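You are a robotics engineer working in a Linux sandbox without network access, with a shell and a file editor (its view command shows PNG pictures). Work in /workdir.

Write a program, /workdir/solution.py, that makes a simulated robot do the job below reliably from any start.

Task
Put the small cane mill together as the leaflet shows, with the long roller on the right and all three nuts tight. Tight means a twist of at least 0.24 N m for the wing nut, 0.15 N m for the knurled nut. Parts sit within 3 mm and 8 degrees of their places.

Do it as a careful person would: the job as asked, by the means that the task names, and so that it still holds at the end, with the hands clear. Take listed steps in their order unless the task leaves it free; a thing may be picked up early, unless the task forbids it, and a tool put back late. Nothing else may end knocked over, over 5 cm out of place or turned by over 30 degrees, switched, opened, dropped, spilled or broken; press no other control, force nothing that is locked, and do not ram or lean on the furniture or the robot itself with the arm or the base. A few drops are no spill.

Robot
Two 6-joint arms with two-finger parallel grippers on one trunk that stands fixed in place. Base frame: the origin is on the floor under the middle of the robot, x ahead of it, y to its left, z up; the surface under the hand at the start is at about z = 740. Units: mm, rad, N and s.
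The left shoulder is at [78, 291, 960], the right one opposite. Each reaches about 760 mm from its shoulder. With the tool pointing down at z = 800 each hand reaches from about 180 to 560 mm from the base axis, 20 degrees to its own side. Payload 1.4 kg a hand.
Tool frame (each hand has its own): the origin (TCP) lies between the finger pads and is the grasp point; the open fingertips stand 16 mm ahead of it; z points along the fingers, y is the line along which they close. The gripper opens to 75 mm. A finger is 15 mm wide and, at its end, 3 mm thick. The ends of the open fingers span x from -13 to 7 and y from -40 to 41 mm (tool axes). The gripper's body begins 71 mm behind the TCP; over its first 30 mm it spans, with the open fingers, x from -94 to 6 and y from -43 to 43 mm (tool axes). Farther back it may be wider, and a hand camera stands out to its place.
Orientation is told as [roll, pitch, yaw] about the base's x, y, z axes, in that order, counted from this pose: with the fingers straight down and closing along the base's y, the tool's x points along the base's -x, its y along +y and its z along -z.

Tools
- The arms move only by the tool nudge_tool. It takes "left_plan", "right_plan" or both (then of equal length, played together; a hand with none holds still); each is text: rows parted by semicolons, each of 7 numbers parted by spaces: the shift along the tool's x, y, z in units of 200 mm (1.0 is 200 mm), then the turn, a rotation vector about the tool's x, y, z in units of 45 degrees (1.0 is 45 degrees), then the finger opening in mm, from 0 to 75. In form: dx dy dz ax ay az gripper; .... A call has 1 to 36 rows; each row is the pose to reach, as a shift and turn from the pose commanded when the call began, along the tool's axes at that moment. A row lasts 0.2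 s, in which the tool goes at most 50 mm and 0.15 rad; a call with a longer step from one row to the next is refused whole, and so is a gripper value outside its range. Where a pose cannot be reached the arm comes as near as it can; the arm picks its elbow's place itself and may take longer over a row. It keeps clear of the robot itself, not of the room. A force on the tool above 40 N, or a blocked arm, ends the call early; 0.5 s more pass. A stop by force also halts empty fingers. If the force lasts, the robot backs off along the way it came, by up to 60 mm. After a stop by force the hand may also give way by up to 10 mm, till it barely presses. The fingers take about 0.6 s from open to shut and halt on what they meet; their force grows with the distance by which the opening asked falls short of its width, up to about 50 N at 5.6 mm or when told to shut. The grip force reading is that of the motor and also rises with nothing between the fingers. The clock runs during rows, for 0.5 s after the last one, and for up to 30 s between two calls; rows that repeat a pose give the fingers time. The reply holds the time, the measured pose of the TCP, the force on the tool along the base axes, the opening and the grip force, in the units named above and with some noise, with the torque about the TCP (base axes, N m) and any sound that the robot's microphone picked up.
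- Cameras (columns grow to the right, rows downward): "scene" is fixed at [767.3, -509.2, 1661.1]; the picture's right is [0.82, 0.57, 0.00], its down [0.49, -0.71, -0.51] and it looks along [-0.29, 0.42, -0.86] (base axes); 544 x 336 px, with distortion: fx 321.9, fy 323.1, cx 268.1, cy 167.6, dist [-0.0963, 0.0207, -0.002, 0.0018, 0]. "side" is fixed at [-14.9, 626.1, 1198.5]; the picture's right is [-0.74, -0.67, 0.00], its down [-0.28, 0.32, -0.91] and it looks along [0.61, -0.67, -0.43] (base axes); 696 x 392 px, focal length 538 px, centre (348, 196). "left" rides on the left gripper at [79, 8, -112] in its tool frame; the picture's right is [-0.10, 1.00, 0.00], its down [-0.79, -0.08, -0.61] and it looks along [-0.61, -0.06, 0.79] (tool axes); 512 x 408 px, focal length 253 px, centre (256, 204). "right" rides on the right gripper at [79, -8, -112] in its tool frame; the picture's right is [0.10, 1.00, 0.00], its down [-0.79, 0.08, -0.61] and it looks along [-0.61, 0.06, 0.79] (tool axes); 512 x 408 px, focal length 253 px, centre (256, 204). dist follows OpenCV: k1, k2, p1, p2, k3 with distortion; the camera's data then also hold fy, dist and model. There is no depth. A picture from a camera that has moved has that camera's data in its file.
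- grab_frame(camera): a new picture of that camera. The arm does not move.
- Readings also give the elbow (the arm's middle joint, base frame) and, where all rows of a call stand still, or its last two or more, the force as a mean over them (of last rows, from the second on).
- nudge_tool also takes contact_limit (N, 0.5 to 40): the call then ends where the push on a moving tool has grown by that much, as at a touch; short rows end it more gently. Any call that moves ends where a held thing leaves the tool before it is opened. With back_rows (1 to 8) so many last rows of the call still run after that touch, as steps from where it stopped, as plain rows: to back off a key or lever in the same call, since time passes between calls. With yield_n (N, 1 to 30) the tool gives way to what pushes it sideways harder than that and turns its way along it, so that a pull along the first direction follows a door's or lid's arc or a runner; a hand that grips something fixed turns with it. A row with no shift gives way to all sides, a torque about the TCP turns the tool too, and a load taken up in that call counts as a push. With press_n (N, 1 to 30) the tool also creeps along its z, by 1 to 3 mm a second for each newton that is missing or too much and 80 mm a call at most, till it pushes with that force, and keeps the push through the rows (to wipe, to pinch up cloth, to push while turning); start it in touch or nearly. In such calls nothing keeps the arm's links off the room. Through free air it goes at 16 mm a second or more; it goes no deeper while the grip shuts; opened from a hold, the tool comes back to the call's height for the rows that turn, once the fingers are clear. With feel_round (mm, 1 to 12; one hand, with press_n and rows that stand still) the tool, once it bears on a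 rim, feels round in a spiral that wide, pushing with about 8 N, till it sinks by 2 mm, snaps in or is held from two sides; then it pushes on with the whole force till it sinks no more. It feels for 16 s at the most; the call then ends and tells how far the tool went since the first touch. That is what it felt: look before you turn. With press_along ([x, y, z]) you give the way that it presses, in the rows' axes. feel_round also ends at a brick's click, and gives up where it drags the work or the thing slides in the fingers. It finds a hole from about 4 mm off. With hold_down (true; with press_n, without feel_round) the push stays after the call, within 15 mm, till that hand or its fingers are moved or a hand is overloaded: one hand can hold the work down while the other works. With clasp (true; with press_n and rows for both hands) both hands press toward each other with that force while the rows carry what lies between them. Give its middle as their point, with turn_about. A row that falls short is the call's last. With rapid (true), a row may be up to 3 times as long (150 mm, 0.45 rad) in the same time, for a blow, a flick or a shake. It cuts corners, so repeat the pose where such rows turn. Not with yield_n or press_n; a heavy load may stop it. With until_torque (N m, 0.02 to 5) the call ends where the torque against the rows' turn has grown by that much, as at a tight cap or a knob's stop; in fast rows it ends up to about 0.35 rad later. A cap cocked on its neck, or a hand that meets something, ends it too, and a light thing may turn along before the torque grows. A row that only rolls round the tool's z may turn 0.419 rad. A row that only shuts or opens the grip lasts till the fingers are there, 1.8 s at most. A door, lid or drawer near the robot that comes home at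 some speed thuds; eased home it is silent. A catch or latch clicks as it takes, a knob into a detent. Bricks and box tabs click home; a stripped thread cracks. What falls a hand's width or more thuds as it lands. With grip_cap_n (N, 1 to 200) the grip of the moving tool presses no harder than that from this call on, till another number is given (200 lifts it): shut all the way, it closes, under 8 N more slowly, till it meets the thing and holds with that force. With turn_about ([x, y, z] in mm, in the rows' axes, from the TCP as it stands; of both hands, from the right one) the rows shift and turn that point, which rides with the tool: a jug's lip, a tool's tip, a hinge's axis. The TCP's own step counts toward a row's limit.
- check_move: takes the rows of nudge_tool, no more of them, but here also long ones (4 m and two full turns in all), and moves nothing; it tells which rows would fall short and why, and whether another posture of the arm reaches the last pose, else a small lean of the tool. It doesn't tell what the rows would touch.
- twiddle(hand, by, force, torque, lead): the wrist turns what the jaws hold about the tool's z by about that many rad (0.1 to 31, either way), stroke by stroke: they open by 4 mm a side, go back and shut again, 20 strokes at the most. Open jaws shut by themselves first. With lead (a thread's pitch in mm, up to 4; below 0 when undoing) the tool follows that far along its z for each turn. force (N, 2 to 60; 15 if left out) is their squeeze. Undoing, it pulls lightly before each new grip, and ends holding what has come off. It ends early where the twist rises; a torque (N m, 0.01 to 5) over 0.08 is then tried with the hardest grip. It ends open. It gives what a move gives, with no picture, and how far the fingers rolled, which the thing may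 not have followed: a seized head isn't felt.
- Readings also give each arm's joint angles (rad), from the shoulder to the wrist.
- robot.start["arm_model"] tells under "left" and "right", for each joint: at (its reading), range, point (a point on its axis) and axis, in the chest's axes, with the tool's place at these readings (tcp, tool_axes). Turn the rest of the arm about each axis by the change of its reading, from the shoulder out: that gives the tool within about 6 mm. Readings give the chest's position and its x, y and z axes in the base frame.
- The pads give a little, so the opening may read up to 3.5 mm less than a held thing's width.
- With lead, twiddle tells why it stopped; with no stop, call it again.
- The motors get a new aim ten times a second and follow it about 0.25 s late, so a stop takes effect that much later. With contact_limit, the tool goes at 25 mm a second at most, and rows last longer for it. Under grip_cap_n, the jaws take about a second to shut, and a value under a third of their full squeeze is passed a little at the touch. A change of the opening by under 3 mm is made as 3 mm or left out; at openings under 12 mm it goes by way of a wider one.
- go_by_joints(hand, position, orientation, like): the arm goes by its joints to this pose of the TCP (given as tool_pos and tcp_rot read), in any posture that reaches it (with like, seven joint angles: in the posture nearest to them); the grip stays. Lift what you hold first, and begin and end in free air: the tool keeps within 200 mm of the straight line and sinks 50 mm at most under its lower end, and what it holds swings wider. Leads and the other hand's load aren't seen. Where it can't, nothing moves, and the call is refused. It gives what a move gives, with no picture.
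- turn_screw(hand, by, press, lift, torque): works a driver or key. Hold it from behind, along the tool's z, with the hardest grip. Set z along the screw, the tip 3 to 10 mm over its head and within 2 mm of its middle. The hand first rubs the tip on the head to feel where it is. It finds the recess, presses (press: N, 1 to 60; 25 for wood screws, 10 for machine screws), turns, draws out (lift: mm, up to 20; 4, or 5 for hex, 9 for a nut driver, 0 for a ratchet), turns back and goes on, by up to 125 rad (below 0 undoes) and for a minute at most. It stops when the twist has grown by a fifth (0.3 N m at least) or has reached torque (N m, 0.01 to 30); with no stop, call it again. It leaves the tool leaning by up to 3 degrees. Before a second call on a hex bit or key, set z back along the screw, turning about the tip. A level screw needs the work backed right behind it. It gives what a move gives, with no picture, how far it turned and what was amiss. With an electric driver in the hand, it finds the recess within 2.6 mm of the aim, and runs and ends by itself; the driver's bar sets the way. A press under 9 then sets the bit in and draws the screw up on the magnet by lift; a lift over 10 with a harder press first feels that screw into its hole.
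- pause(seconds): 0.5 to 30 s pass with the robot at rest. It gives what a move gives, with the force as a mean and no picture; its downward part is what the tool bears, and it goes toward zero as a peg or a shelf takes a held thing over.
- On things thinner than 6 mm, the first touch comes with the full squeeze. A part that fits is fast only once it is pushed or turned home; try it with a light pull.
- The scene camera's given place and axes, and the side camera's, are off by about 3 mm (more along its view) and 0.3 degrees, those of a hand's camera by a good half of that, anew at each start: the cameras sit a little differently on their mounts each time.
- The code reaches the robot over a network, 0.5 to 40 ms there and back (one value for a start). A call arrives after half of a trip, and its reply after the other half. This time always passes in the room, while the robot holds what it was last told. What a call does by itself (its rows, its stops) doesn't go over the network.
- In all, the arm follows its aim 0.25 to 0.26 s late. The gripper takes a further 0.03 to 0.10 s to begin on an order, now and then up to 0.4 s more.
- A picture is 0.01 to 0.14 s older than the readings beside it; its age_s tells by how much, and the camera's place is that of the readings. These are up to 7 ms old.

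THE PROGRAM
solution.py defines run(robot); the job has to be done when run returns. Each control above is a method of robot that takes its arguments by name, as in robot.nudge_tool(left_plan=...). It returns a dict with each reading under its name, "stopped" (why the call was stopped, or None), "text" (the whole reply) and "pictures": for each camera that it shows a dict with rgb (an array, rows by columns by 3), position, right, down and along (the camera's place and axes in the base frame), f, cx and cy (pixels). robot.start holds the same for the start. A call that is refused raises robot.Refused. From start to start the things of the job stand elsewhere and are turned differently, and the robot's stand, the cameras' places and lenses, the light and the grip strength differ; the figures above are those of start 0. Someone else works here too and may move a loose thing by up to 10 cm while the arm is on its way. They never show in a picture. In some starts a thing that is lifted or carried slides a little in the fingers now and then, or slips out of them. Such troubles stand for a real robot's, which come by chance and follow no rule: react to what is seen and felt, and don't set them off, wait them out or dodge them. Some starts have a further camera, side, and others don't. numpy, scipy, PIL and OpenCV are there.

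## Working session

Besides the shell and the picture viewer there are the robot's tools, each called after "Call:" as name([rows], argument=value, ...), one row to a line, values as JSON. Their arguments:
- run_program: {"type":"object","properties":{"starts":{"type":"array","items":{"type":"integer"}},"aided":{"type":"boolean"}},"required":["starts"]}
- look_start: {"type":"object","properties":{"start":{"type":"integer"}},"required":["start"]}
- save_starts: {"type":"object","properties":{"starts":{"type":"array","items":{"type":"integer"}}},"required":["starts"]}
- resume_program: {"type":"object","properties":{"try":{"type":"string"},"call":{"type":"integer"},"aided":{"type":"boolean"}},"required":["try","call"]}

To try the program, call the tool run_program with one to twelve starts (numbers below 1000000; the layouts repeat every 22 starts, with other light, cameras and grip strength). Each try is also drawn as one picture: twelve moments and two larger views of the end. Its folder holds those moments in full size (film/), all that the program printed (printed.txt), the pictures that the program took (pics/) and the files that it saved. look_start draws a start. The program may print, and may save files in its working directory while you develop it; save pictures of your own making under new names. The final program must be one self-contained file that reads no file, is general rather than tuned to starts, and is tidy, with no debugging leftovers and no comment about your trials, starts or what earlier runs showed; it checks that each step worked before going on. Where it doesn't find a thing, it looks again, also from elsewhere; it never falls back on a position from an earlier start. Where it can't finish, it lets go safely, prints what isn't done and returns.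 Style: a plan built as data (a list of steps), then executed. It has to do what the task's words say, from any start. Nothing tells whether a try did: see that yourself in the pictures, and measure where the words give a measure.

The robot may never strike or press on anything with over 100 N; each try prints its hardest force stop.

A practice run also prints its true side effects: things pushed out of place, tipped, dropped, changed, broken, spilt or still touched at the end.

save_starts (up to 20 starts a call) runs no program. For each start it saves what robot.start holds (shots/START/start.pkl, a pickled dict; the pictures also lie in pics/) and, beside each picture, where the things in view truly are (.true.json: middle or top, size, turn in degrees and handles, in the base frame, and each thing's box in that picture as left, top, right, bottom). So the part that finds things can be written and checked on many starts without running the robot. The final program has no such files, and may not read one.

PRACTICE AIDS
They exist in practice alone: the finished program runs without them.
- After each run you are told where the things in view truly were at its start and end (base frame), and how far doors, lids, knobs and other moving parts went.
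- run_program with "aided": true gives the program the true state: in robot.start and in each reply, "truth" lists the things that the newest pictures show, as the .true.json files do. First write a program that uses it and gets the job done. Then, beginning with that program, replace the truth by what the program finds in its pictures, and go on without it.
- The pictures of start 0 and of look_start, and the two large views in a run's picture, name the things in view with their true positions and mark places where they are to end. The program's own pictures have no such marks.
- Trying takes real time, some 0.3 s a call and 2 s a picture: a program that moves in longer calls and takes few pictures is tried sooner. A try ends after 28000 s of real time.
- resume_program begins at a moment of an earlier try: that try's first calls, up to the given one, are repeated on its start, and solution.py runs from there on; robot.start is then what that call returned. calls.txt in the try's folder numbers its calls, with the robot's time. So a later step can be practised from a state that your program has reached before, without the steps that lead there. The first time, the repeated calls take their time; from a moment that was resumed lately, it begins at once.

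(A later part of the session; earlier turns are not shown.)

```bash
cd /workdir && ls && wc -l src/*.py
```

```text
Cs.pkl
__pycache__
build.py
bushes.py
cal.pkl
cal1.py
cal2.py
col1.py
cyc.py
data.py
det1.py
det2.py
det3.py
det4.py
dev.py
edge1.py
err1.py
err2.py
err3.py
fall.py
fing.py
fing2.py
full.py
grip1.py
harness.py
init_base.py
kin.py
kin0.py
lg.sh
mill.py
mills.pkl
mills.py
models.py
old
ov.py
pics
pl2.py
plan1.py
probe.pkl
probe1.py
probe2.py
probe3.py
probe4.py
probe5.py
proto.py
rl1.py
rl2.py
rob.py
runs
shots
show.py
showcal.py
slides.py
solution.py
src
srch.py
srch0.py
srch1.py
start0
sub.py
t1.py
t2.py
t3.py
t4.py
t5.py
tr.py
v
vis.py
    31 src/00_head.py
   150 src/10_geometry.py
   294 src/20_shapes.py
   207 src/30_sight.py
    99 src/40_belief.py
   247 src/50_arm.py
   279 src/60_world.py
   208 src/70_routes.py
   129 src/75_grips.py
   166 src/80_handling.py
   203 src/85_fitting.py
   156 src/90_nuts.py
   115 src/95_plan.py
  2284 total
```

```bash
cd /workdir && cat src/00_head.py src/10_geometry.py src/20_shapes.py
```

```text
"""Assemble the small cane mill with two soft arms and their hand cameras.

The arms' readings are several millimetres and degrees off, so everything is placed by sight:
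edge models of the mill, its parts and the fingers are fitted to the hand cameras' pictures, and
one Kalman filter holds where the things and the hands are.  The job itself is the list PLAN at
the end of this file.  Units are mm, rad, N and s; torques are in N m.
"""
import heapq
import itertools
from collections import namedtuple

import cv2
import numpy as np
from scipy.optimize import linear_sum_assignment
from scipy.spatial import ConvexHull
from scipy.spatial.distance import cdist
from scipy.spatial.transform import Rotation

TABLE = 740.0
UP = np.array([0.0, 0.0, 1.0])
FINGERS_DOWN = np.diag([-1.0, 1.0, -1.0])
NIB = np.array([1.5, 0, 15.8])
SHOULDER = np.eye(6)[1]
QUARTER = np.pi / 2
DEG = np.pi / 180


class Trouble(Exception):
    """A step did not work out."""


# ---------------------------------------------------------------------------------- geometry

def rot(vector):
    return cv2.Rodrigues(np.array(vector, float))[0]


def rotvec(R):
    return Rotation.from_matrix(R[:3, :3]).as_rotvec()


def rot_z(angle):
    return rot([0, 0, angle])


def pose(position=(0, 0, 0), R=np.eye(3)):
    T = np.eye(4)
    T[:3, :3], T[:3, 3] = R, position
    return T


def flat_pose(x=0.0, y=0.0, z=0.0, yaw=0.0):
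    return pose((x, y, z), rot_z(yaw))


def inverse(T):
    return pose(-T[:3, :3].T @ T[:3, 3], T[:3, :3].T)


def apply(T, points):
    return np.asarray(points) @ T[:3, :3].T + T[:3, 3]


def shifted(T, shift):
    return pose(T[:3, 3] + shift, T[:3, :3])


def swung(T, centre, angle):
    """The pose turned about the upright axis through the centre."""
    return flat_pose(*centre, angle) @ shifted(T, -centre)


def fallen(T):
    return lean_of(T) > 40 * DEG


def upright(T):
    """The pose without its lean, unless it is that of something fallen."""
    return T if fallen(T) else flat_pose(*T[:3, 3], yaw_of(T))


def between(A, B, share):
    """The pose that lies this share of the way from A to B."""
    turn = rotvec(B[:3, :3] @ A[:3, :3].T)
    return pose(A[:3, 3] + share * (B[:3, 3] - A[:3, 3]), rot(share * turn) @ A[:3, :3])


def unit(v):
    return v / np.maximum(np.linalg.norm(v, axis=-1, keepdims=True), 1e-9)


def wrap(angle, period=2 * np.pi):
    return (angle + period / 2) % period - period / 2


def yaw_of(T):
    return np.arctan2(T[1, 0] - T[0, 1], T[0, 0] + T[1, 1])


def lean_of(T):
    return np.arccos(np.clip(T[2, 2], -1, 1))


def heading_of(T):
    return np.arctan2(-T[0, 1], T[1, 1])


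def twists(axes, points):
    """Columns (velocity at the origin, spin) of turns about these axes through these points."""
    return np.vstack([np.cross(points, axes).T, np.transpose(axes)])


def adjoint(T):
    """Maps a small shift and turn in T's own axes to a twist in the base frame."""
    return np.hstack([np.vstack([T[:3, :3], np.zeros((3, 3))]), twists(T[:3, :3].T, T[:3, 3])])


def tool_axes(heading, tilt):
    """The tool pointing down, then tilted so that the fingers lead towards this heading."""
    return rot_z(heading) @ rot([0, -tilt, 0]) @ FINGERS_DOWN


class Linkage:
    """Kinematics of one arm, in closed form."""

    LOW = np.array([-2.583, -1.535, 0.035, -1.535, 0.035, -2.059])
    HIGH = np.array([3.019, 2.059, 3.054, 1.535, 3.106, 2.059])
    UPPER, FORE, WRIST, TOOL = 264.0, np.array([245.0, 0, 60]), 74.0, np.array([-44, 0, -166.3])

    def __init__(self, side):
        self.sign = 1.0 if side == 'right' else -1.0
        self.foot = np.array([60.0, -300 * self.sign, 960])

    def chain(self, q):
        """The tool's pose, and a point on each joint's axis and that axis."""
        s = self.sign
        turret = rot_z(s * q[0])
        upper, fore, wrist = (turret @ rot([0, a, 0]) for a in np.cumsum(q[1:4] - [0, QUARTER, QUARTER]))
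        shoulder = self.foot + 20 * turret[:, 0]
        elbow = shoulder + self.UPPER * upper[:, 2]
        pitch = elbow + fore @ self.FORE
        centre = pitch - self.WRIST * wrist[:, 2]
        hand = wrist @ rot([s * (QUARTER - q[4]), 0, 0]) @ rot_z(-s * q[5])
        points = np.array([self.foot, shoulder, elbow, pitch, centre, centre])
        axes = np.array([s * UP, *[turret[:, 1]] * 3, -s * wrist[:, 0], -s * hand[:, 2]])
        return pose(centre + hand @ self.TOOL, hand @ FINGERS_DOWN), points, axes

    def forward(self, q):
        return self.chain(q)[0]

    def jacobian(self, q, point):
        """How this point, carried by the tool, shifts and how the tool turns with each joint."""
        _, points, axes = self.chain(q)
        return np.vstack([np.cross(axes, point - points).T, axes.T])

    def solve(self, T):
        """Joint angles for a tool pose; the elbow comes out straight where it is out of reach."""
        s = self.sign
        hand = T[:3, :3] @ FINGERS_DOWN
        centre = T[:3, 3] - hand @ self.TOOL - self.foot
        bearing = np.arctan2(centre[1], centre[0])
        M = rot_z(-bearing) @ hand
        pitch = np.arctan2(M[0, 2], M[2, 2])
        out = np.hypot(*centre[:2]) - 20 + self.WRIST * np.sin(pitch)
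        up = centre[2] + self.WRIST * np.cos(pitch)
        a, b = self.UPPER, np.linalg.norm(self.FORE)
        bend = np.arccos(np.clip((out ** 2 + up ** 2 - a * a - b * b) / (2 * a * b), -1, 1))
        shoulder = np.arctan2(out, up) - np.arctan2(b * np.sin(bend), a + b * np.cos(bend))
        elbow = bend + np.arctan2(self.FORE[2], self.FORE[0])
        return np.array([s * bearing, shoulder, elbow, pitch - shoulder - elbow + np.pi,
                         QUARTER + s * np.arcsin(np.clip(M[1, 2], -1, 1)), -s * np.arctan2(M[1, 0], M[1, 1])])

    @classmethod
    def within(cls, q, margin=0.015):
        return np.clip(q, cls.LOW + margin, cls.HIGH - margin)

    def room(self, q):
        """How far the joints are from their ends and from a stretched elbow."""
        return min((q - self.LOW).min(), (self.HIGH - q).min(), q[2] - 0.5)


# ------------------------------------------------------------------------------------ shapes

class Shape:
    """A rigid body as a union of convex solids, with the edges that show on it."""

    def __init__(self, spacing=1.0):
        self.spacing = spacing
        self.solids, self.colours, self.creases, self.flanks = [], [], [], []
        self.colour, self.telltale = None, (np.inf, -np.inf)

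    def paint(self, colour):
        self.colour = colour
        return self

    def told_by(self, radius, height):
        """Its edges within this radius and above this height tell it from a thing that looks alike."""
        self.telltale = radius, height
        return self

    def solid(self, points):
        self.solids.append(np.asarray(points, float))
        self.colours.append(self.colour)
        return self

    def steps(self, length):
        count = max(1, round(length / self.spacing))
        return (np.arange(count) + 0.5) / count

    def crease(self, points, tangents, face_a, face_b):
        self.creases.append(np.stack(np.broadcast_arrays(points, tangents, face_a, face_b), 1))

    def line(self, a, b, face_a, face_b):
        a, b = np.array(a, float), np.array(b, float)
        self.crease(a + self.steps(np.linalg.norm(b - a))[:, None] * (b - a), unit(b - a), face_a, face_b)

    def circle(self, radius, centre, slope, facing):
        angle = 2 * np.pi * self.steps(2 * np.pi * radius)
        out = np.c_[np.cos(angle), np.sin(angle), 0 * angle]
        side = facing * UP if slope is None else unit(out + slope * UP)
        self.crease(centre + radius * out, np.cross(UP, out), side, facing * UP)

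    def prism(self, outline, z0, z1, frame=np.eye(4)):
        """The outline is convex and runs anticlockwise."""
        low, high = (apply(frame, [(x, y, z) for x, y in outline]) for z in (z0, z1))
        top = frame[:3, 2]
        side = unit(np.cross(low - np.roll(low, 1, 0), top))
        for i in range(len(outline)):
            self.line(high[i - 1], high[i], side[i], top)
            self.line(low[i - 1], low[i], side[i], -top)
            self.line(low[i - 1], high[i - 1], side[i - 1], side[i])
        return self.solid(np.r_[low, high])

    def box(self, xs, ys, z0, z1):
        (x0, x1), (y0, y1) = sorted(xs), sorted(ys)
        return self.prism([(x0, y0), (x1, y0), (x1, y1), (x0, y1)], z0, z1)

    def lathe(self, profile, at=(0, 0)):
        """A convex turned body; the profile lists (height, radius) from the bottom up."""
        ring = [(np.cos(a), np.sin(a)) for a in np.arange(20) * np.pi / 10]
        slopes = []
        for (z0, r0), (z1, r1) in zip(profile, profile[1:]):
            t = self.steps(z1 - z0)
            slopes.append((r0 - r1) / (z1 - z0))
            self.flanks.append(np.stack(np.broadcast_arrays(*at, z0 + t * (z1 - z0), r0 + t * (r1 - r0), slopes[-1]), 1))
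        for end, facing in ((0, -1), (-1, 1)):
            self.circle(profile[end][1], np.r_[at, profile[end][0]], slopes[end], facing)
        return self.solid([(at[0] + r * c, at[1] + r * s, z) for z, r in profile for c, s in ring])

    def rod(self, radius, z0, z1, at=(0, 0)):
        return self.lathe([(z0, radius), (z1, radius)], at)

    def hole(self, radius, z, at=(0, 0), facing=1):
        self.circle(radius, np.r_[at, z], None, facing)
        return self

    def rounded(self):
        """The last edge is a blunt one, which shows only as an outline."""
        self.creases[-1][:, 2:] *= -1
        return self

    def square_hole(self, half, z):
        corners = [(half, half, z), (-half, half, z), (-half, -half, z), (half, -half, z)]
        for i in range(4):
            self.line(corners[i - 1], corners[i], UP, UP)
        return self

    def finish(self):
        """Works out the solids' planes and skin, and drops the edges that are buried or flush."""
        hulls = [ConvexHull(points) for points in self.solids]
        planes = [np.unique(hull.equations.round(4), axis=0) for hull in hulls]
        self.planes = np.vstack(planes).astype(np.float32)
        self.first = np.cumsum([0] + [len(p) for p in planes[:-1]])
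        corners = np.vstack(self.solids)
        self.low, self.high = corners.min(0), corners.max(0)
        self.centre = (self.low + self.high) / 2
        self.radius = np.linalg.norm(corners - self.centre, axis=1).max()
        self.girth = np.linalg.norm(corners[:, :2], axis=1).max()
        trunk = (solid for solid, colour in zip(self.solids, self.colours) if colour == self.colours[0])
        self.heart = max(trunk, key=lambda solid: np.ptp(solid, axis=0).prod()).mean(0)
        skin = np.vstack([cover(hull.points[face]) for hull in hulls for face in hull.simplices])
        self.skin = thinned(skin, 2 + self.spacing)
        self.skin = self.skin[self.depth(self.skin) > -0.5]
        self.flanks = np.vstack([np.zeros((0, 5)), *self.flanks])
        self.creases = np.vstack([np.zeros((0, 4, 3)), *self.creases])
        points, tangents, face_a, face_b = self.creases.transpose(1, 0, 2)
        across = unit(np.cross(tangents, face_a))
        filled = sum(self.depth(points + 0.6 * (np.cos(a) * face_a + np.sin(a) * across)) < 0
                     for a in (np.arange(12) + 0.5) * np.pi / 6)
        drawn = (face_a * face_b).sum(1) > 0.999
        self.creases = self.creases[drawn | ((filled != 6) & (filled < 11))]
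        return self

    def probes(self):
        """Points spread through the body, by colour."""
        probes = {}
        for solid, colour in zip(self.solids, self.colours):
            hull = ConvexHull(solid.mean(0) + np.maximum(0.75, 1 - 10 / np.ptp(solid, axis=0)) * (solid - solid.mean(0)))
            probes.setdefault(colour, []).extend(np.vstack([cover(hull.points[face]) for face in hull.simplices]))
        return {colour: thinned(np.array(points), 2 + np.sqrt(len(self.skin)) / 4) for colour, points in probes.items()}

    def resting(self, R):
        """The pose in which the body, so turned, rests on the ground with its heart over the origin."""
        return pose(-np.r_[R[:2] @ self.heart, (np.vstack(self.solids) @ R[2]).min()], R)

    def jolts(self, T, sigmas):
        """Errors of these sizes along and about the room's axes through the heart, as columns in the body's axes."""
        return adjoint(pose(self.heart, T[:3, :3].T)) * sigmas

    def depth(self, points):
        """About the distance of each point from the body; negative inside it."""
        return np.maximum.reduceat(points @ self.planes[:, :3].T + self.planes[:, 3], self.first, axis=1).min(1)

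    def gap(self, points, reach):
        """The least distance of the points from the body, as far as it is under the reach."""
        near = points[((points > self.low - reach) & (points < self.high + reach)).all(1)]
        return self.depth(near.astype(np.float32)).min(initial=reach)

    def hides(self, points, eye, grow=-0.25):
        """Which of the points this body, grown by so much, hides from the eye."""
        hidden = np.zeros(len(points), bool)
        rays, centre = unit(points - eye), self.centre - eye
        near = np.flatnonzero(centre @ centre - (rays @ centre) ** 2 < (self.radius + 2 * abs(grow)) ** 2)
        if len(near):
            start = (self.planes[:, :3] @ eye + self.planes[:, 3] - grow).astype(np.float32)
            rate = (points[near] - eye).astype(np.float32) @ self.planes[:, :3].T
            cross = -start / np.where(rate == 0, 1e-9, rate)
            enter = np.maximum.reduceat(np.where(rate < 0, cross, 0), self.first, axis=1)
            leave = np.minimum.reduceat(np.where(rate >= 0, cross, 1), self.first, axis=1)
            hidden[near] = (enter < leave).any(1)
        return hidden

    def edges(self, eye):
        """Points and tangents of the creases and outlines that face the eye."""
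        points, tangents, face_a, face_b = self.creases.transpose(1, 0, 2)
        sight = unit(eye - points)
        facing = np.maximum((sight * face_a).sum(1), (sight * face_b).sum(1)) > 0.04
        found = [(points[facing], tangents[facing])]
        x, y, z, radius, slope = self.flanks.T
        grazing = (radius - slope * (eye[2] - z)) / np.hypot(eye[0] - x, eye[1] - y)
        shows = abs(grazing) < 0.95
        for side in (1, -1):
            angle = np.arctan2(eye[1] - y, eye[0] - x) + side * np.arccos(np.clip(grazing, -1, 1))
            out = np.c_[np.cos(angle), np.sin(angle), 0 * angle]
            found.append(((np.c_[x, y, z] + radius[:, None] * out)[shows], unit(UP - slope[:, None] * out)[shows]))
        return tuple(np.vstack(each) for each in zip(*found))


def cover(triangle, spacing=2.5):
    """Points all over a triangle."""
    a, b, c = min((np.roll(triangle, k, 0) for k in range(3)), key=lambda t: np.linalg.norm(t[1] - t[2]))
    along = np.linspace(0, 1, int(np.linalg.norm(b - a) / spacing) + 2)[:, None, None]
    across = np.linspace(0, 1, int(np.linalg.norm(c - b) / spacing) + 2)[:, None]
    return (a + along * (b - a + across * (c - b))).reshape(-1, 3)


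def thinned(points, spacing):
    return points[np.unique(np.round(points / spacing) @ [1, 1e3, 1e6], return_index=True)[1]]


def both(half):
    return -half, half


def mill_shape():
    """The bolted base: x points away from its spout and the origin lies on the table."""
    s = Shape(2.5).paint('green')
    s.box(both(49.1), both(114.4), 0, 8.1).box(both(35.3), both(103.1), 8.1, 39.5)
    s.box((32.4, 35.9), both(63.8), 39.5, 47).box((-83.3, -35.3), both(31.3), 24.8, 39.6)
    s.box((-83.8, -80.2), both(31.8), 39.6, 47.2).rod(18.5, 39.6, 48.2, (-59.1, 0)).hole(15.05, 48.2, (-59.1, 0))
    for k in both(1):
        s.box(both(35.9), (60.3 * k, 63.8 * k), 39.5, 47).box((-35.9, -32.4), (28.2 * k, 63.8 * k), 39.5, 47)
        s.box((-83.8, -35.9), (28.2 * k, 31.8 * k), 39.6, 47.2)
        s.rod(13.9, 39.5, 51.3, (0, 24 * k)).hole(9.35, 51.3, (0, 24 * k))
        s.lathe([(39.5, 14), (118.2, 10.8)], (0, 85.1 * k))
    for k in both(1):
        s.paint('steel').rod(3.9, 118.2, 142.7, (0, 85.1 * k))
    return s


def roller_shape(square_top):
    s = Shape(1.5).paint('steel').rod(5.5, 0, 14).rod(21.8, 14, 69.3).rounded().rod(5.5, 69.3, 83.4)
    return s.box(both(4.1), both(4.1), 83.4, square_top)


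def plate_shape():
    s = Shape(1.5).paint('green').box(both(100), both(16), 0, 10)
    for k in both(1):
        s.hole(6.3, 10, (24 * k, 0)).hole(4.45, 10, (85.1 * k, 0))
    return s


def gear_shape():
    s = Shape().paint('red').rod(19.65, 0, 8.2).box(both(8.5), both(8.5), 8.2, 18.1).square_hole(4.8, 18.1)
    for k in range(12):
        s.prism([(18.65, -3.2), (27.1, -0.8), (27.1, 0.8), (18.65, 3.2)], 0, 8.2, flat_pose(yaw=k * np.pi / 6))
    return s


def crank_shape():
    s = Shape(1.5).paint('black').box(both(10), both(10), 0, 13.2).square_hole(5.4, 13.2)
    s.box((10, 111.2), both(5.5), 0, 9.3)
    return s.paint('wood').lathe([(9.3, 6.6), (22, 11.2), (47, 11.2), (59, 8)], (102.1, 0))


def wing_nut_shape():
    s = Shape().paint('steel').lathe([(0, 9.0), (10.6, 7.6)]).hole(4, 10.6)
    for yaw in (0, np.pi):
        s.prism([(7, 0.9), (14.1, 8), (18.15, 13.8), (18, 20.5), (11.9, 20.6), (7, 10.6)], -1.8, 1.8,
                pose(R=rot_z(yaw) @ rot([QUARTER, 0, 0])))
    return s


def rest_shape():
    s = Shape(2).paint('wood')
    for k in both(1):
        s.box((54.4 * k, 65.9 * k), both(29.6), 0, 12)
    return s


# Sections through a finger of the shut gripper, from the tip back: z, near x, far x, inner y, outer y.
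FINGER = [(15.8, 5.7, -2.8, 0.05, 2.45), (3.8, 5.9, -14.7, 0.05, 4.6), (-12.7, 6.1, -29.3, 0.85, 7.5),
          (-36.3, 6.4, -51.3, 2.5, 17.1), (-50, 6.6, -91, 3.4, 22.7), (-66, 6.6, -91, 3.4, 25)]


def finger_shape(side):
    """The finger on this side of the tool's y; its edges are the outline that the hand camera sees."""
    s = Shape(1.5)
    rings = np.array([[(far, side * inner, z), (near, side * outer, z), (near, side * inner, z), (far, side * outer, z)]
                      for z, near, far, inner, outer in FINGER])
    for a, b in zip(rings, rings[1:]):
        s.solid(np.r_[a, b])
    for a, b in zip(rings, rings[1:4]):
        for corner in (0, 1):
            s.line(a[corner], b[corner], (1, 0, 0), (1, 0, 0))
    return s.solid(list(itertools.product((-92, 7), (-22 * side, 25 * side), (-72, -62))))


def palm_shape():
    """The gripper's body and the wrist motor behind it."""
    s = Shape(4)
    for xs, ys, zs in (((-94, 7), 43, (-95, -71)), ((-74, -12), 30, (-140, -95)), ((-135, -14), 31, (-200, -136))):
        s.solid(list(itertools.product(xs, both(ys), zs)))
    return s


def camera_shape():
    """The hand camera and its stalk, in the tool's axes."""
    housing = list(itertools.product(both(12), both(22), both(12)))
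    s = Shape(3).solid(apply(pose((92, 0, -128), rot([0, -38 * DEG, 0])), housing))
    return s.solid(list(itertools.product((-14, 82), both(14), (-136, -120))))


SHAPES = {
    'mill': mill_shape(),
    'strainer': Shape().paint('steel').rod(14.5, 0, 27).lathe([(27, 14.5), (30, 11.5)]),
    'bush': Shape().paint('brass').rod(8.45, 0, 10.7).rod(12.9, 10.7, 20).hole(7.3, 20).hole(6.1, 0, facing=-1).told_by(9, 19),
    'short roller': roller_shape(102).told_by(9, 95),
    'long roller': roller_shape(113.8).rod(2.75, 113.8, 127).told_by(9, 104),
    'plate': plate_shape(),
    'wing nut': wing_nut_shape(),
    'gear': gear_shape(),
    'crank': crank_shape(),
    'knurled nut': Shape().paint('brass').rod(12.7, 0.7, 14).hole(3, 14).told_by(9, 13),
    'block': Shape(3).paint('wood').box(both(70), both(30), 0, 22).hole(6.3, 22, (-36, 0)).hole(6.3, 22, (36, 0)),
    'rest': rest_shape(),
    'finger -': finger_shape(-1),
    'finger +': finger_shape(1),
    'palm': palm_shape(),
    'camera': camera_shape(),
}
for shape in SHAPES.values():
    shape.finish()
```

```bash
cd /workdir && cat src/30_sight.py src/40_belief.py
```

```text
# ------------------------------------------------------------------------------------- sight

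def bench(spacing):
    """A grid of points on the part of the table that the arms can reach."""
    points = np.stack(np.meshgrid(np.arange(260, 760, spacing), np.arange(-620, 620, spacing), TABLE), -1).reshape(-1, 3)
    return points[np.hypot(points[:, 0] - 60, abs(points[:, 1]) - 300) < 740]


class Picture:
    """One picture of a hand camera, with the measurements that model fitting needs."""

    BINS = 8

    def __init__(self, data, camera):
        self.camera, self.rgb = camera, data['rgb']
        self.focal, self.middle = data['f'], np.array([data['cx'], data['cy']]) - 0.5
        self.size = np.array(self.rgb.shape[1::-1])
        self.tones = cv2.GaussianBlur((255 * (self.rgb / 255) ** 0.6).astype(np.float32), (0, 0), 0.6)
        gx, gy = (cv2.Sobel(self.tones, -1, *order, scale=1 / 8) for order in ((1, 0), (0, 1)))
        xx, xy, yy = ((a * b).sum(2) for a, b in ((gx, gx), (gx, gy), (gy, gy)))
        power = xx + yy + 1e-3
        self.faint = max(4.0, 2.5 * float(np.sqrt(np.median(power))))
        strength = 255 * power / (power + self.faint ** 2)
        self.slopes = [np.uint8(((xx * c * c + 2 * xy * c * s + yy * s * s) / power) ** 4 * strength)
                       for a in np.arange(self.BINS) * np.pi / self.BINS for c, s in [np.float32([np.cos(a), np.sin(a)])]]
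        self.tensor = cv2.GaussianBlur(np.dstack([xx, 2 * xy, yy]), (0, 0), 1.0)
        self.spreads, self.hands = {}, []
        self.fix()

    def fix(self):
        """Takes over where the camera is now believed to be."""
        self.pose = self.camera.pose
        self.eye = self.pose[:3, 3]

    def carry(self, change):
        """Goes along with a change in where the whole scene is believed to be."""
        self.pose, self.hands = change @ self.pose, [(shape, change @ T) for shape, T in self.hands]
        self.eye = self.pose[:3, 3]
        return self

    def project(self, points):
        seen = (points - self.eye) @ self.pose[:3, :3]
        return self.focal * seen[..., :2] / np.maximum(seen[..., 2:], 1) + self.middle, seen

    def holds(self, pixels, seen, border=3):
        return (seen[..., 2] > 20) & (pixels > border).all(-1) & (pixels < self.size - 1 - border).all(-1)

    def flow(self, points):
        """The points' pixels, and how these move as the points do."""
        pixels, seen = self.project(points)
        across, along = self.pose[:3, :2].T, self.pose[:3, 2]
        return pixels, (self.focal * across - (pixels - self.middle)[:, :, None] * along) / seen[:, 2, None, None]

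    def outline(self, shape, T):
        """The pixels that a shape covers."""
        mask = np.zeros(self.rgb.shape[:2], np.uint8)
        for solid in shape.solids:
            pixels, seen = self.project(apply(T, solid))
            if seen[:, 2].min() > 5:
                cv2.fillConvexPoly(mask, cv2.convexHull((pixels * 16).astype(np.int32)), 1, shift=4)
        return mask

    def colours(self, hidden):
        """Maps of how much each pixel speaks for each colour, from -5 to 5, judged against the table's own."""
        logs = np.log(cv2.GaussianBlur(self.rgb.astype(np.float32), (0, 0), 0.7) + 6)
        tints = logs[..., [0, 2, 1]] - logs[..., 1:2] * np.float32([1, 1, 0])
        spots, seen = self.project(bench(20))
        column, row = spots[self.holds(spots, seen)].astype(int).T
        red, blue, light = np.moveaxis(tints - np.median(tints[row, column][~hidden[row, column]], 0), 2, 0)
        grey = (red > -0.2) & (red < 0.08 - 0.2 * blue) & (blue > -0.3)
        brass = (blue < -0.25) & (red > 0.05) & (red < 0.1 - 0.33 * blue)
        classes = {'green': red < -0.25, 'red': (red > 0.45) & (blue > -0.4), 'brass': brass,
                   'wood': (red > 0.08) & (red < 0.4) & ~brass, 'black': (abs(red) < 0.2) & (light < -1.05),
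                   'steel': grey & (light > -1.7) & (light < np.where(blue > 0.12, 0.05, -0.4))}
        against = np.where(light > -1.2, -5, -1)
        return {name: np.int8(np.where(match, 5, against) * ~hidden) for name, match in classes.items()}

    def sample(self, chart, spots, offsets):
        """The chart's values at each spot plus each offset; zero outside the picture."""
        lens = np.array([[self.focal, 0, self.middle[0]], [0, self.focal, self.middle[1]], [0, 0, 1]]) @ self.pose[:3, :3].T
        x, y, z = np.float32(lens @ (spots - self.eye).T)[:, None] + np.float32(lens @ offsets.T)[:, :, None]
        z = np.maximum(z, 1)
        return cv2.remap(chart, x / z, y / z, cv2.INTER_NEAREST) / np.float32(5)

    def agreement(self, pixels, normals, slack):
        """How much the pixels look like edges with their normals, give or take so many pixels."""
        if slack not in self.spreads:
            disc = cv2.getStructuringElement(cv2.MORPH_ELLIPSE, (2 * slack - 1,) * 2)
            self.spreads[slack] = np.stack([cv2.GaussianBlur(cv2.dilate(s, disc), (0, 0), 0.5 * slack) for s in self.slopes])
        bins = np.round(np.arctan2(normals[:, 1], normals[:, 0]) * self.BINS / np.pi).astype(int) % self.BINS
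        spots = np.clip(pixels + 0.5, 0, self.size - 1).astype(np.int32)
        return self.spreads[slack][bins, spots[..., 1], spots[..., 0]].mean(-1) / 255

    def nearest_edges(self, pixels, normals, reach):
        """The offset along each normal to the likeliest edge, and how clear that edge is."""
        offsets = np.arange(-reach - 1, reach + 1.01, 0.5)
        line = 0
        for step in (-1, 0, 1):
            spots = (pixels + step * normals[:, ::-1] * [1, -1])[:, None] + offsets[:, None] * normals[:, None]
            line = line + cv2.remap(self.tones, spots.astype(np.float32), None, cv2.INTER_CUBIC,
                                    borderMode=cv2.BORDER_REPLICATE) / 3
        slope, offsets = np.linalg.norm(line[:, 2:] - line[:, :-2], axis=2), offsets[2:-2]
        trio = slope[:, :-2], slope[:, 1:-1], slope[:, 2:]
        score = ((trio[1] > trio[0]) & (trio[1] >= trio[2])) * np.sqrt(trio[1]) * np.exp(-(offsets / reach) ** 2)
        rows, best = np.arange(len(pixels)), score.argmax(1)
        a, b, c = (part[rows, best] for part in trio)
        peak = score[rows, best] > 0
        found = offsets[best] + peak * 0.25 * (c - a) / np.maximum(2 * b - a - c, 1e-6)
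        tensor = cv2.remap(self.tensor, np.float32(pixels + found[:, None] * normals)[None], None, cv2.INTER_LINEAR)[0]
        straight = (tensor * normals[:, [0, 0, 1]] * normals[:, [0, 1, 1]]).sum(1) / (tensor[:, 0] + tensor[:, 2] + 1e-3)
        return found, peak * np.minimum(straight / 0.9, 1) ** 3 * b ** 4 / (b ** 4 + self.faint ** 4)


Fit = namedtuple('Fit', 'pose spread share telltale count')


class Fitter:
    """Fits the edges of one shape to one picture; screens are the (shape, pose) that may hide it."""

    MOST = 260
    SIZE_ERROR = 0.4

    def __init__(self, picture, shape, screens):
        self.picture, self.shape, self.screens = picture, shape, screens
        self.random = np.random.default_rng(0)

    def unhidden(self, T, points):
        """The indices of those of the shape's points that nothing hides."""
        keep = np.flatnonzero(~self.shape.hides(points, apply(inverse(T), self.picture.eye)))
        for shape, S in self.screens:
            back = inverse(S)
            keep = keep[~shape.hides(apply(back @ T, points[keep]), apply(back, self.picture.eye), 0.8)]
        return keep

    def greenness(self, T):
        """How much of the shape's place in the picture has the mill's colour."""
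        skin = self.shape.skin
        pixels, seen = self.picture.project(apply(T, skin[self.unhidden(T, skin)]))
        column, row = pixels[self.picture.holds(pixels, seen)].astype(int).T
        red, green, _ = self.picture.rgb[row, column].T
        return (red + 4.0 < 0.75 * green).sum() / max(1, len(red))

    def visible(self, T):
        """The edge points in plain view at this pose, about evenly spread over the picture."""
        picture, eye = self.picture, apply(inverse(T), self.picture.eye)
        points, tangents = self.shape.edges(eye)
        pixels, seen = picture.project(apply(T, points))
        stride = self.shape.spacing * picture.focal / np.maximum(seen[:, 2], 1)
        stride *= np.linalg.norm(np.cross(tangents, unit(points - eye)), axis=1)
        weight = np.cumsum(np.minimum(stride / 1.5, 1) * picture.holds(pixels, seen))
        keep = np.flatnonzero(np.diff(np.floor(weight * min(1, 3 * self.MOST / weight.max(initial=1))), prepend=0))
        keep = keep[self.unhidden(T, points[keep])]
        keep = keep[np.linspace(0, len(keep) - 1, min(len(keep), self.MOST)).astype(int)]
        return points[keep], tangents[keep]

    def linearise(self, T, points, tangents):
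        """Pixels, edge normals, and how the pixels move with a small change of the pose."""
        pixels, flow = self.picture.flow(apply(T, points))
        flow = flow @ T[:3, :3]
        normals = unit(np.einsum('nij,nj->ni', flow, tangents))[:, ::-1] * [1, -1]
        return pixels, normals, np.concatenate([flow, np.cross(points[:, None], flow)], 2)

    def fit(self, guess, spread, widest=np.inf):
        """The likeliest pose near the guess, whose error has this covariance; None if too little shows.

        The search keeps within about the widest number of pixels.
        """
        root, z = np.linalg.cholesky(spread), np.zeros(6)

        def at(z):
            change = root @ z
            return guess @ pose(change[:3], rot(change[3:]))

        edges = self.visible(guess)
        for slack, sweep in ((4, widest), (2, 5), (1, 2)):
            if len(edges[0]) < 25:
                return None
            pixels, normals, motion = self.linearise(at(z), *(part[::2] for part in edges))
            motion = motion @ root
            power, ways = np.linalg.eigh(np.einsum('nij,nik->jk', motion, motion) / len(motion))
            if power[-1] > (0.5 * slack) ** 2:
                draws = self.random.normal(size=(int(min(4000, 300 + 400 * power[-1] / slack ** 2)), 6))
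                draws[0] = 0
                draws = draws / np.sqrt(1 / 1.4 ** 2 + np.maximum(power, 0) / sweep ** 2) @ ways.T
                moved = pixels + (draws @ motion.reshape(-1, 6).T).reshape(len(draws), -1, 2)
                score = self.picture.agreement(moved, normals, slack) - 0.003 * ((z + draws) ** 2).sum(1)
                z = z + draws[score.argmax()]
                edges = self.visible(at(z))
        if len(edges[0]) < 25:
            return None
        for reach in (3, 2, 2):
            pixels, normals, motion = self.linearise(at(z), *edges)
            offsets, clear = self.picture.nearest_edges(pixels, normals, reach)
            rows = np.einsum('ni,nij->nj', normals, motion)
            swell = ((edges[0] - self.shape.centre) * rows[:, :3]).sum(1) * self.SIZE_ERROR / self.shape.radius
            rows, step = np.c_[rows @ root, swell], np.zeros(7)
            for scale in (reach / 2, reach / 3, reach / 4, reach / 4):
                weights = clear / (1 + ((offsets - rows @ step) / scale) ** 2) * 4 / (1 + len(rows) / 80)
                information = np.eye(7) + rows.T @ (rows * weights[:, None])
                step = np.linalg.solve(information, rows.T @ (weights * offsets) - np.r_[z, 0])
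            z = z + step[:6]
        matches = clear * np.exp(-((offsets - rows @ step) / 0.8) ** 2)
        telling = (np.hypot(*edges[0].T[:2]) < self.shape.telltale[0]) & (edges[0][:, 2] > self.shape.telltale[1])
        return Fit(at(z), root @ np.linalg.inv(information)[:6, :6] @ root.T, matches.mean() - 0.002 * z @ z,
                   (matches[telling].sum() + 1) / (telling.sum() + 3), len(rows))


# ------------------------------------------------------------------------------------ belief

class Belief:
    """A Kalman filter over the errors of all frames."""

    SIZE = 200

    def __init__(self):
        self.spread = np.zeros((self.SIZE, self.SIZE))
        self.frames, self.used = [], 0

    def enrol(self, frame, sigmas):
        slot = slice(self.used, self.used + len(sigmas))
        self.used = slot.stop
        self.frames.append(frame)
        self.forget(slot, sigmas)
        return slot

    def forget(self, slot, sigmas):
        self.spread[slot], self.spread[:, slot] = 0, 0
        self.loosen(slot, sigmas)

    def loosen(self, slot, sigmas):
        """Adds errors of these sizes or, given a matrix, along its columns."""
        root = np.diag(sigmas) if np.ndim(sigmas) == 1 else sigmas
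        self.spread[slot, slot] += root @ root.T

    def transform(self, slot, rows):
        """The errors in this slot become these combinations of all errors."""
        self.spread[slot] = rows @ self.spread
        self.spread[:, slot] = self.spread @ rows.T

    def relation(self, frame, other):
        """How the errors move one frame against another (or the room), in the first one's axes."""
        return adjoint(inverse(frame.pose)) @ (frame.jacobian() - (other.jacobian() if other else 0))

    def observe(self, frame, other, relative, before, after):
        """Takes in a frame's pose against another, whose covariance a measurement shrank from before to after."""
        gain = np.linalg.solve(before, self.relation(frame, other) @ self.spread).T
        self.spread -= gain @ (before - after) @ gain.T
        self.spread = (self.spread + self.spread.T) / 2
        start = inverse(other.pose) @ frame.pose
        miss = difference(start, relative)
        goal = self.relation(frame, other) @ gain @ miss
        for _ in range(3):
            change = gain @ miss
            for each in self.frames:
                each.correct(change[each.slot])
            miss = goal - difference(start, inverse(other.pose) @ frame.pose)


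def difference(A, B):
    """The shift and turn from pose A to pose B, in A's axes."""
    D = inverse(A) @ B
    return np.r_[D[:3, 3], rotvec(D)]


class Frame:
    """An uncertain pose that rides on a parent frame, or stands in the room."""

    def __init__(self, belief, parent, local, sigmas):
        self.belief, self.parent, self.local = belief, parent, local
        self.slot = belief.enrol(self, sigmas)

    @property
    def pose(self):
        return self.parent.pose @ self.local if self.parent else self.local

    @property
    def position(self):
        return self.pose[:3, 3]

    def jacobian(self):
        J = self.parent.jacobian() if self.parent else np.zeros((6, Belief.SIZE))
        J[:, self.slot] += adjoint(self.pose)
        return J

    def correct(self, change):
        self.local = self.local @ pose(change[:3], rot(change[3:]))

    def put(self, parent, local, sigmas):
        self.parent, self.local = parent, local
        self.belief.forget(self.slot, sigmas)

    def hand_to(self, parent, sigmas):
        """From now on it rides on another parent; the change jolts it by so much."""
        self.belief.transform(self.slot, self.belief.relation(self, parent))
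        self.parent, self.local = parent, inverse(parent.pose) @ self.pose if parent else self.pose
        self.belief.loosen(self.slot, sigmas)


class Thing(Frame):
    """A body with a shape."""

    def __init__(self, belief, kind, parent=None, local=np.eye(4), sigmas=(0,) * 6):
        super().__init__(belief, parent, local, sigmas)
        self.kind, self.shape = kind, SHAPES[kind]
```

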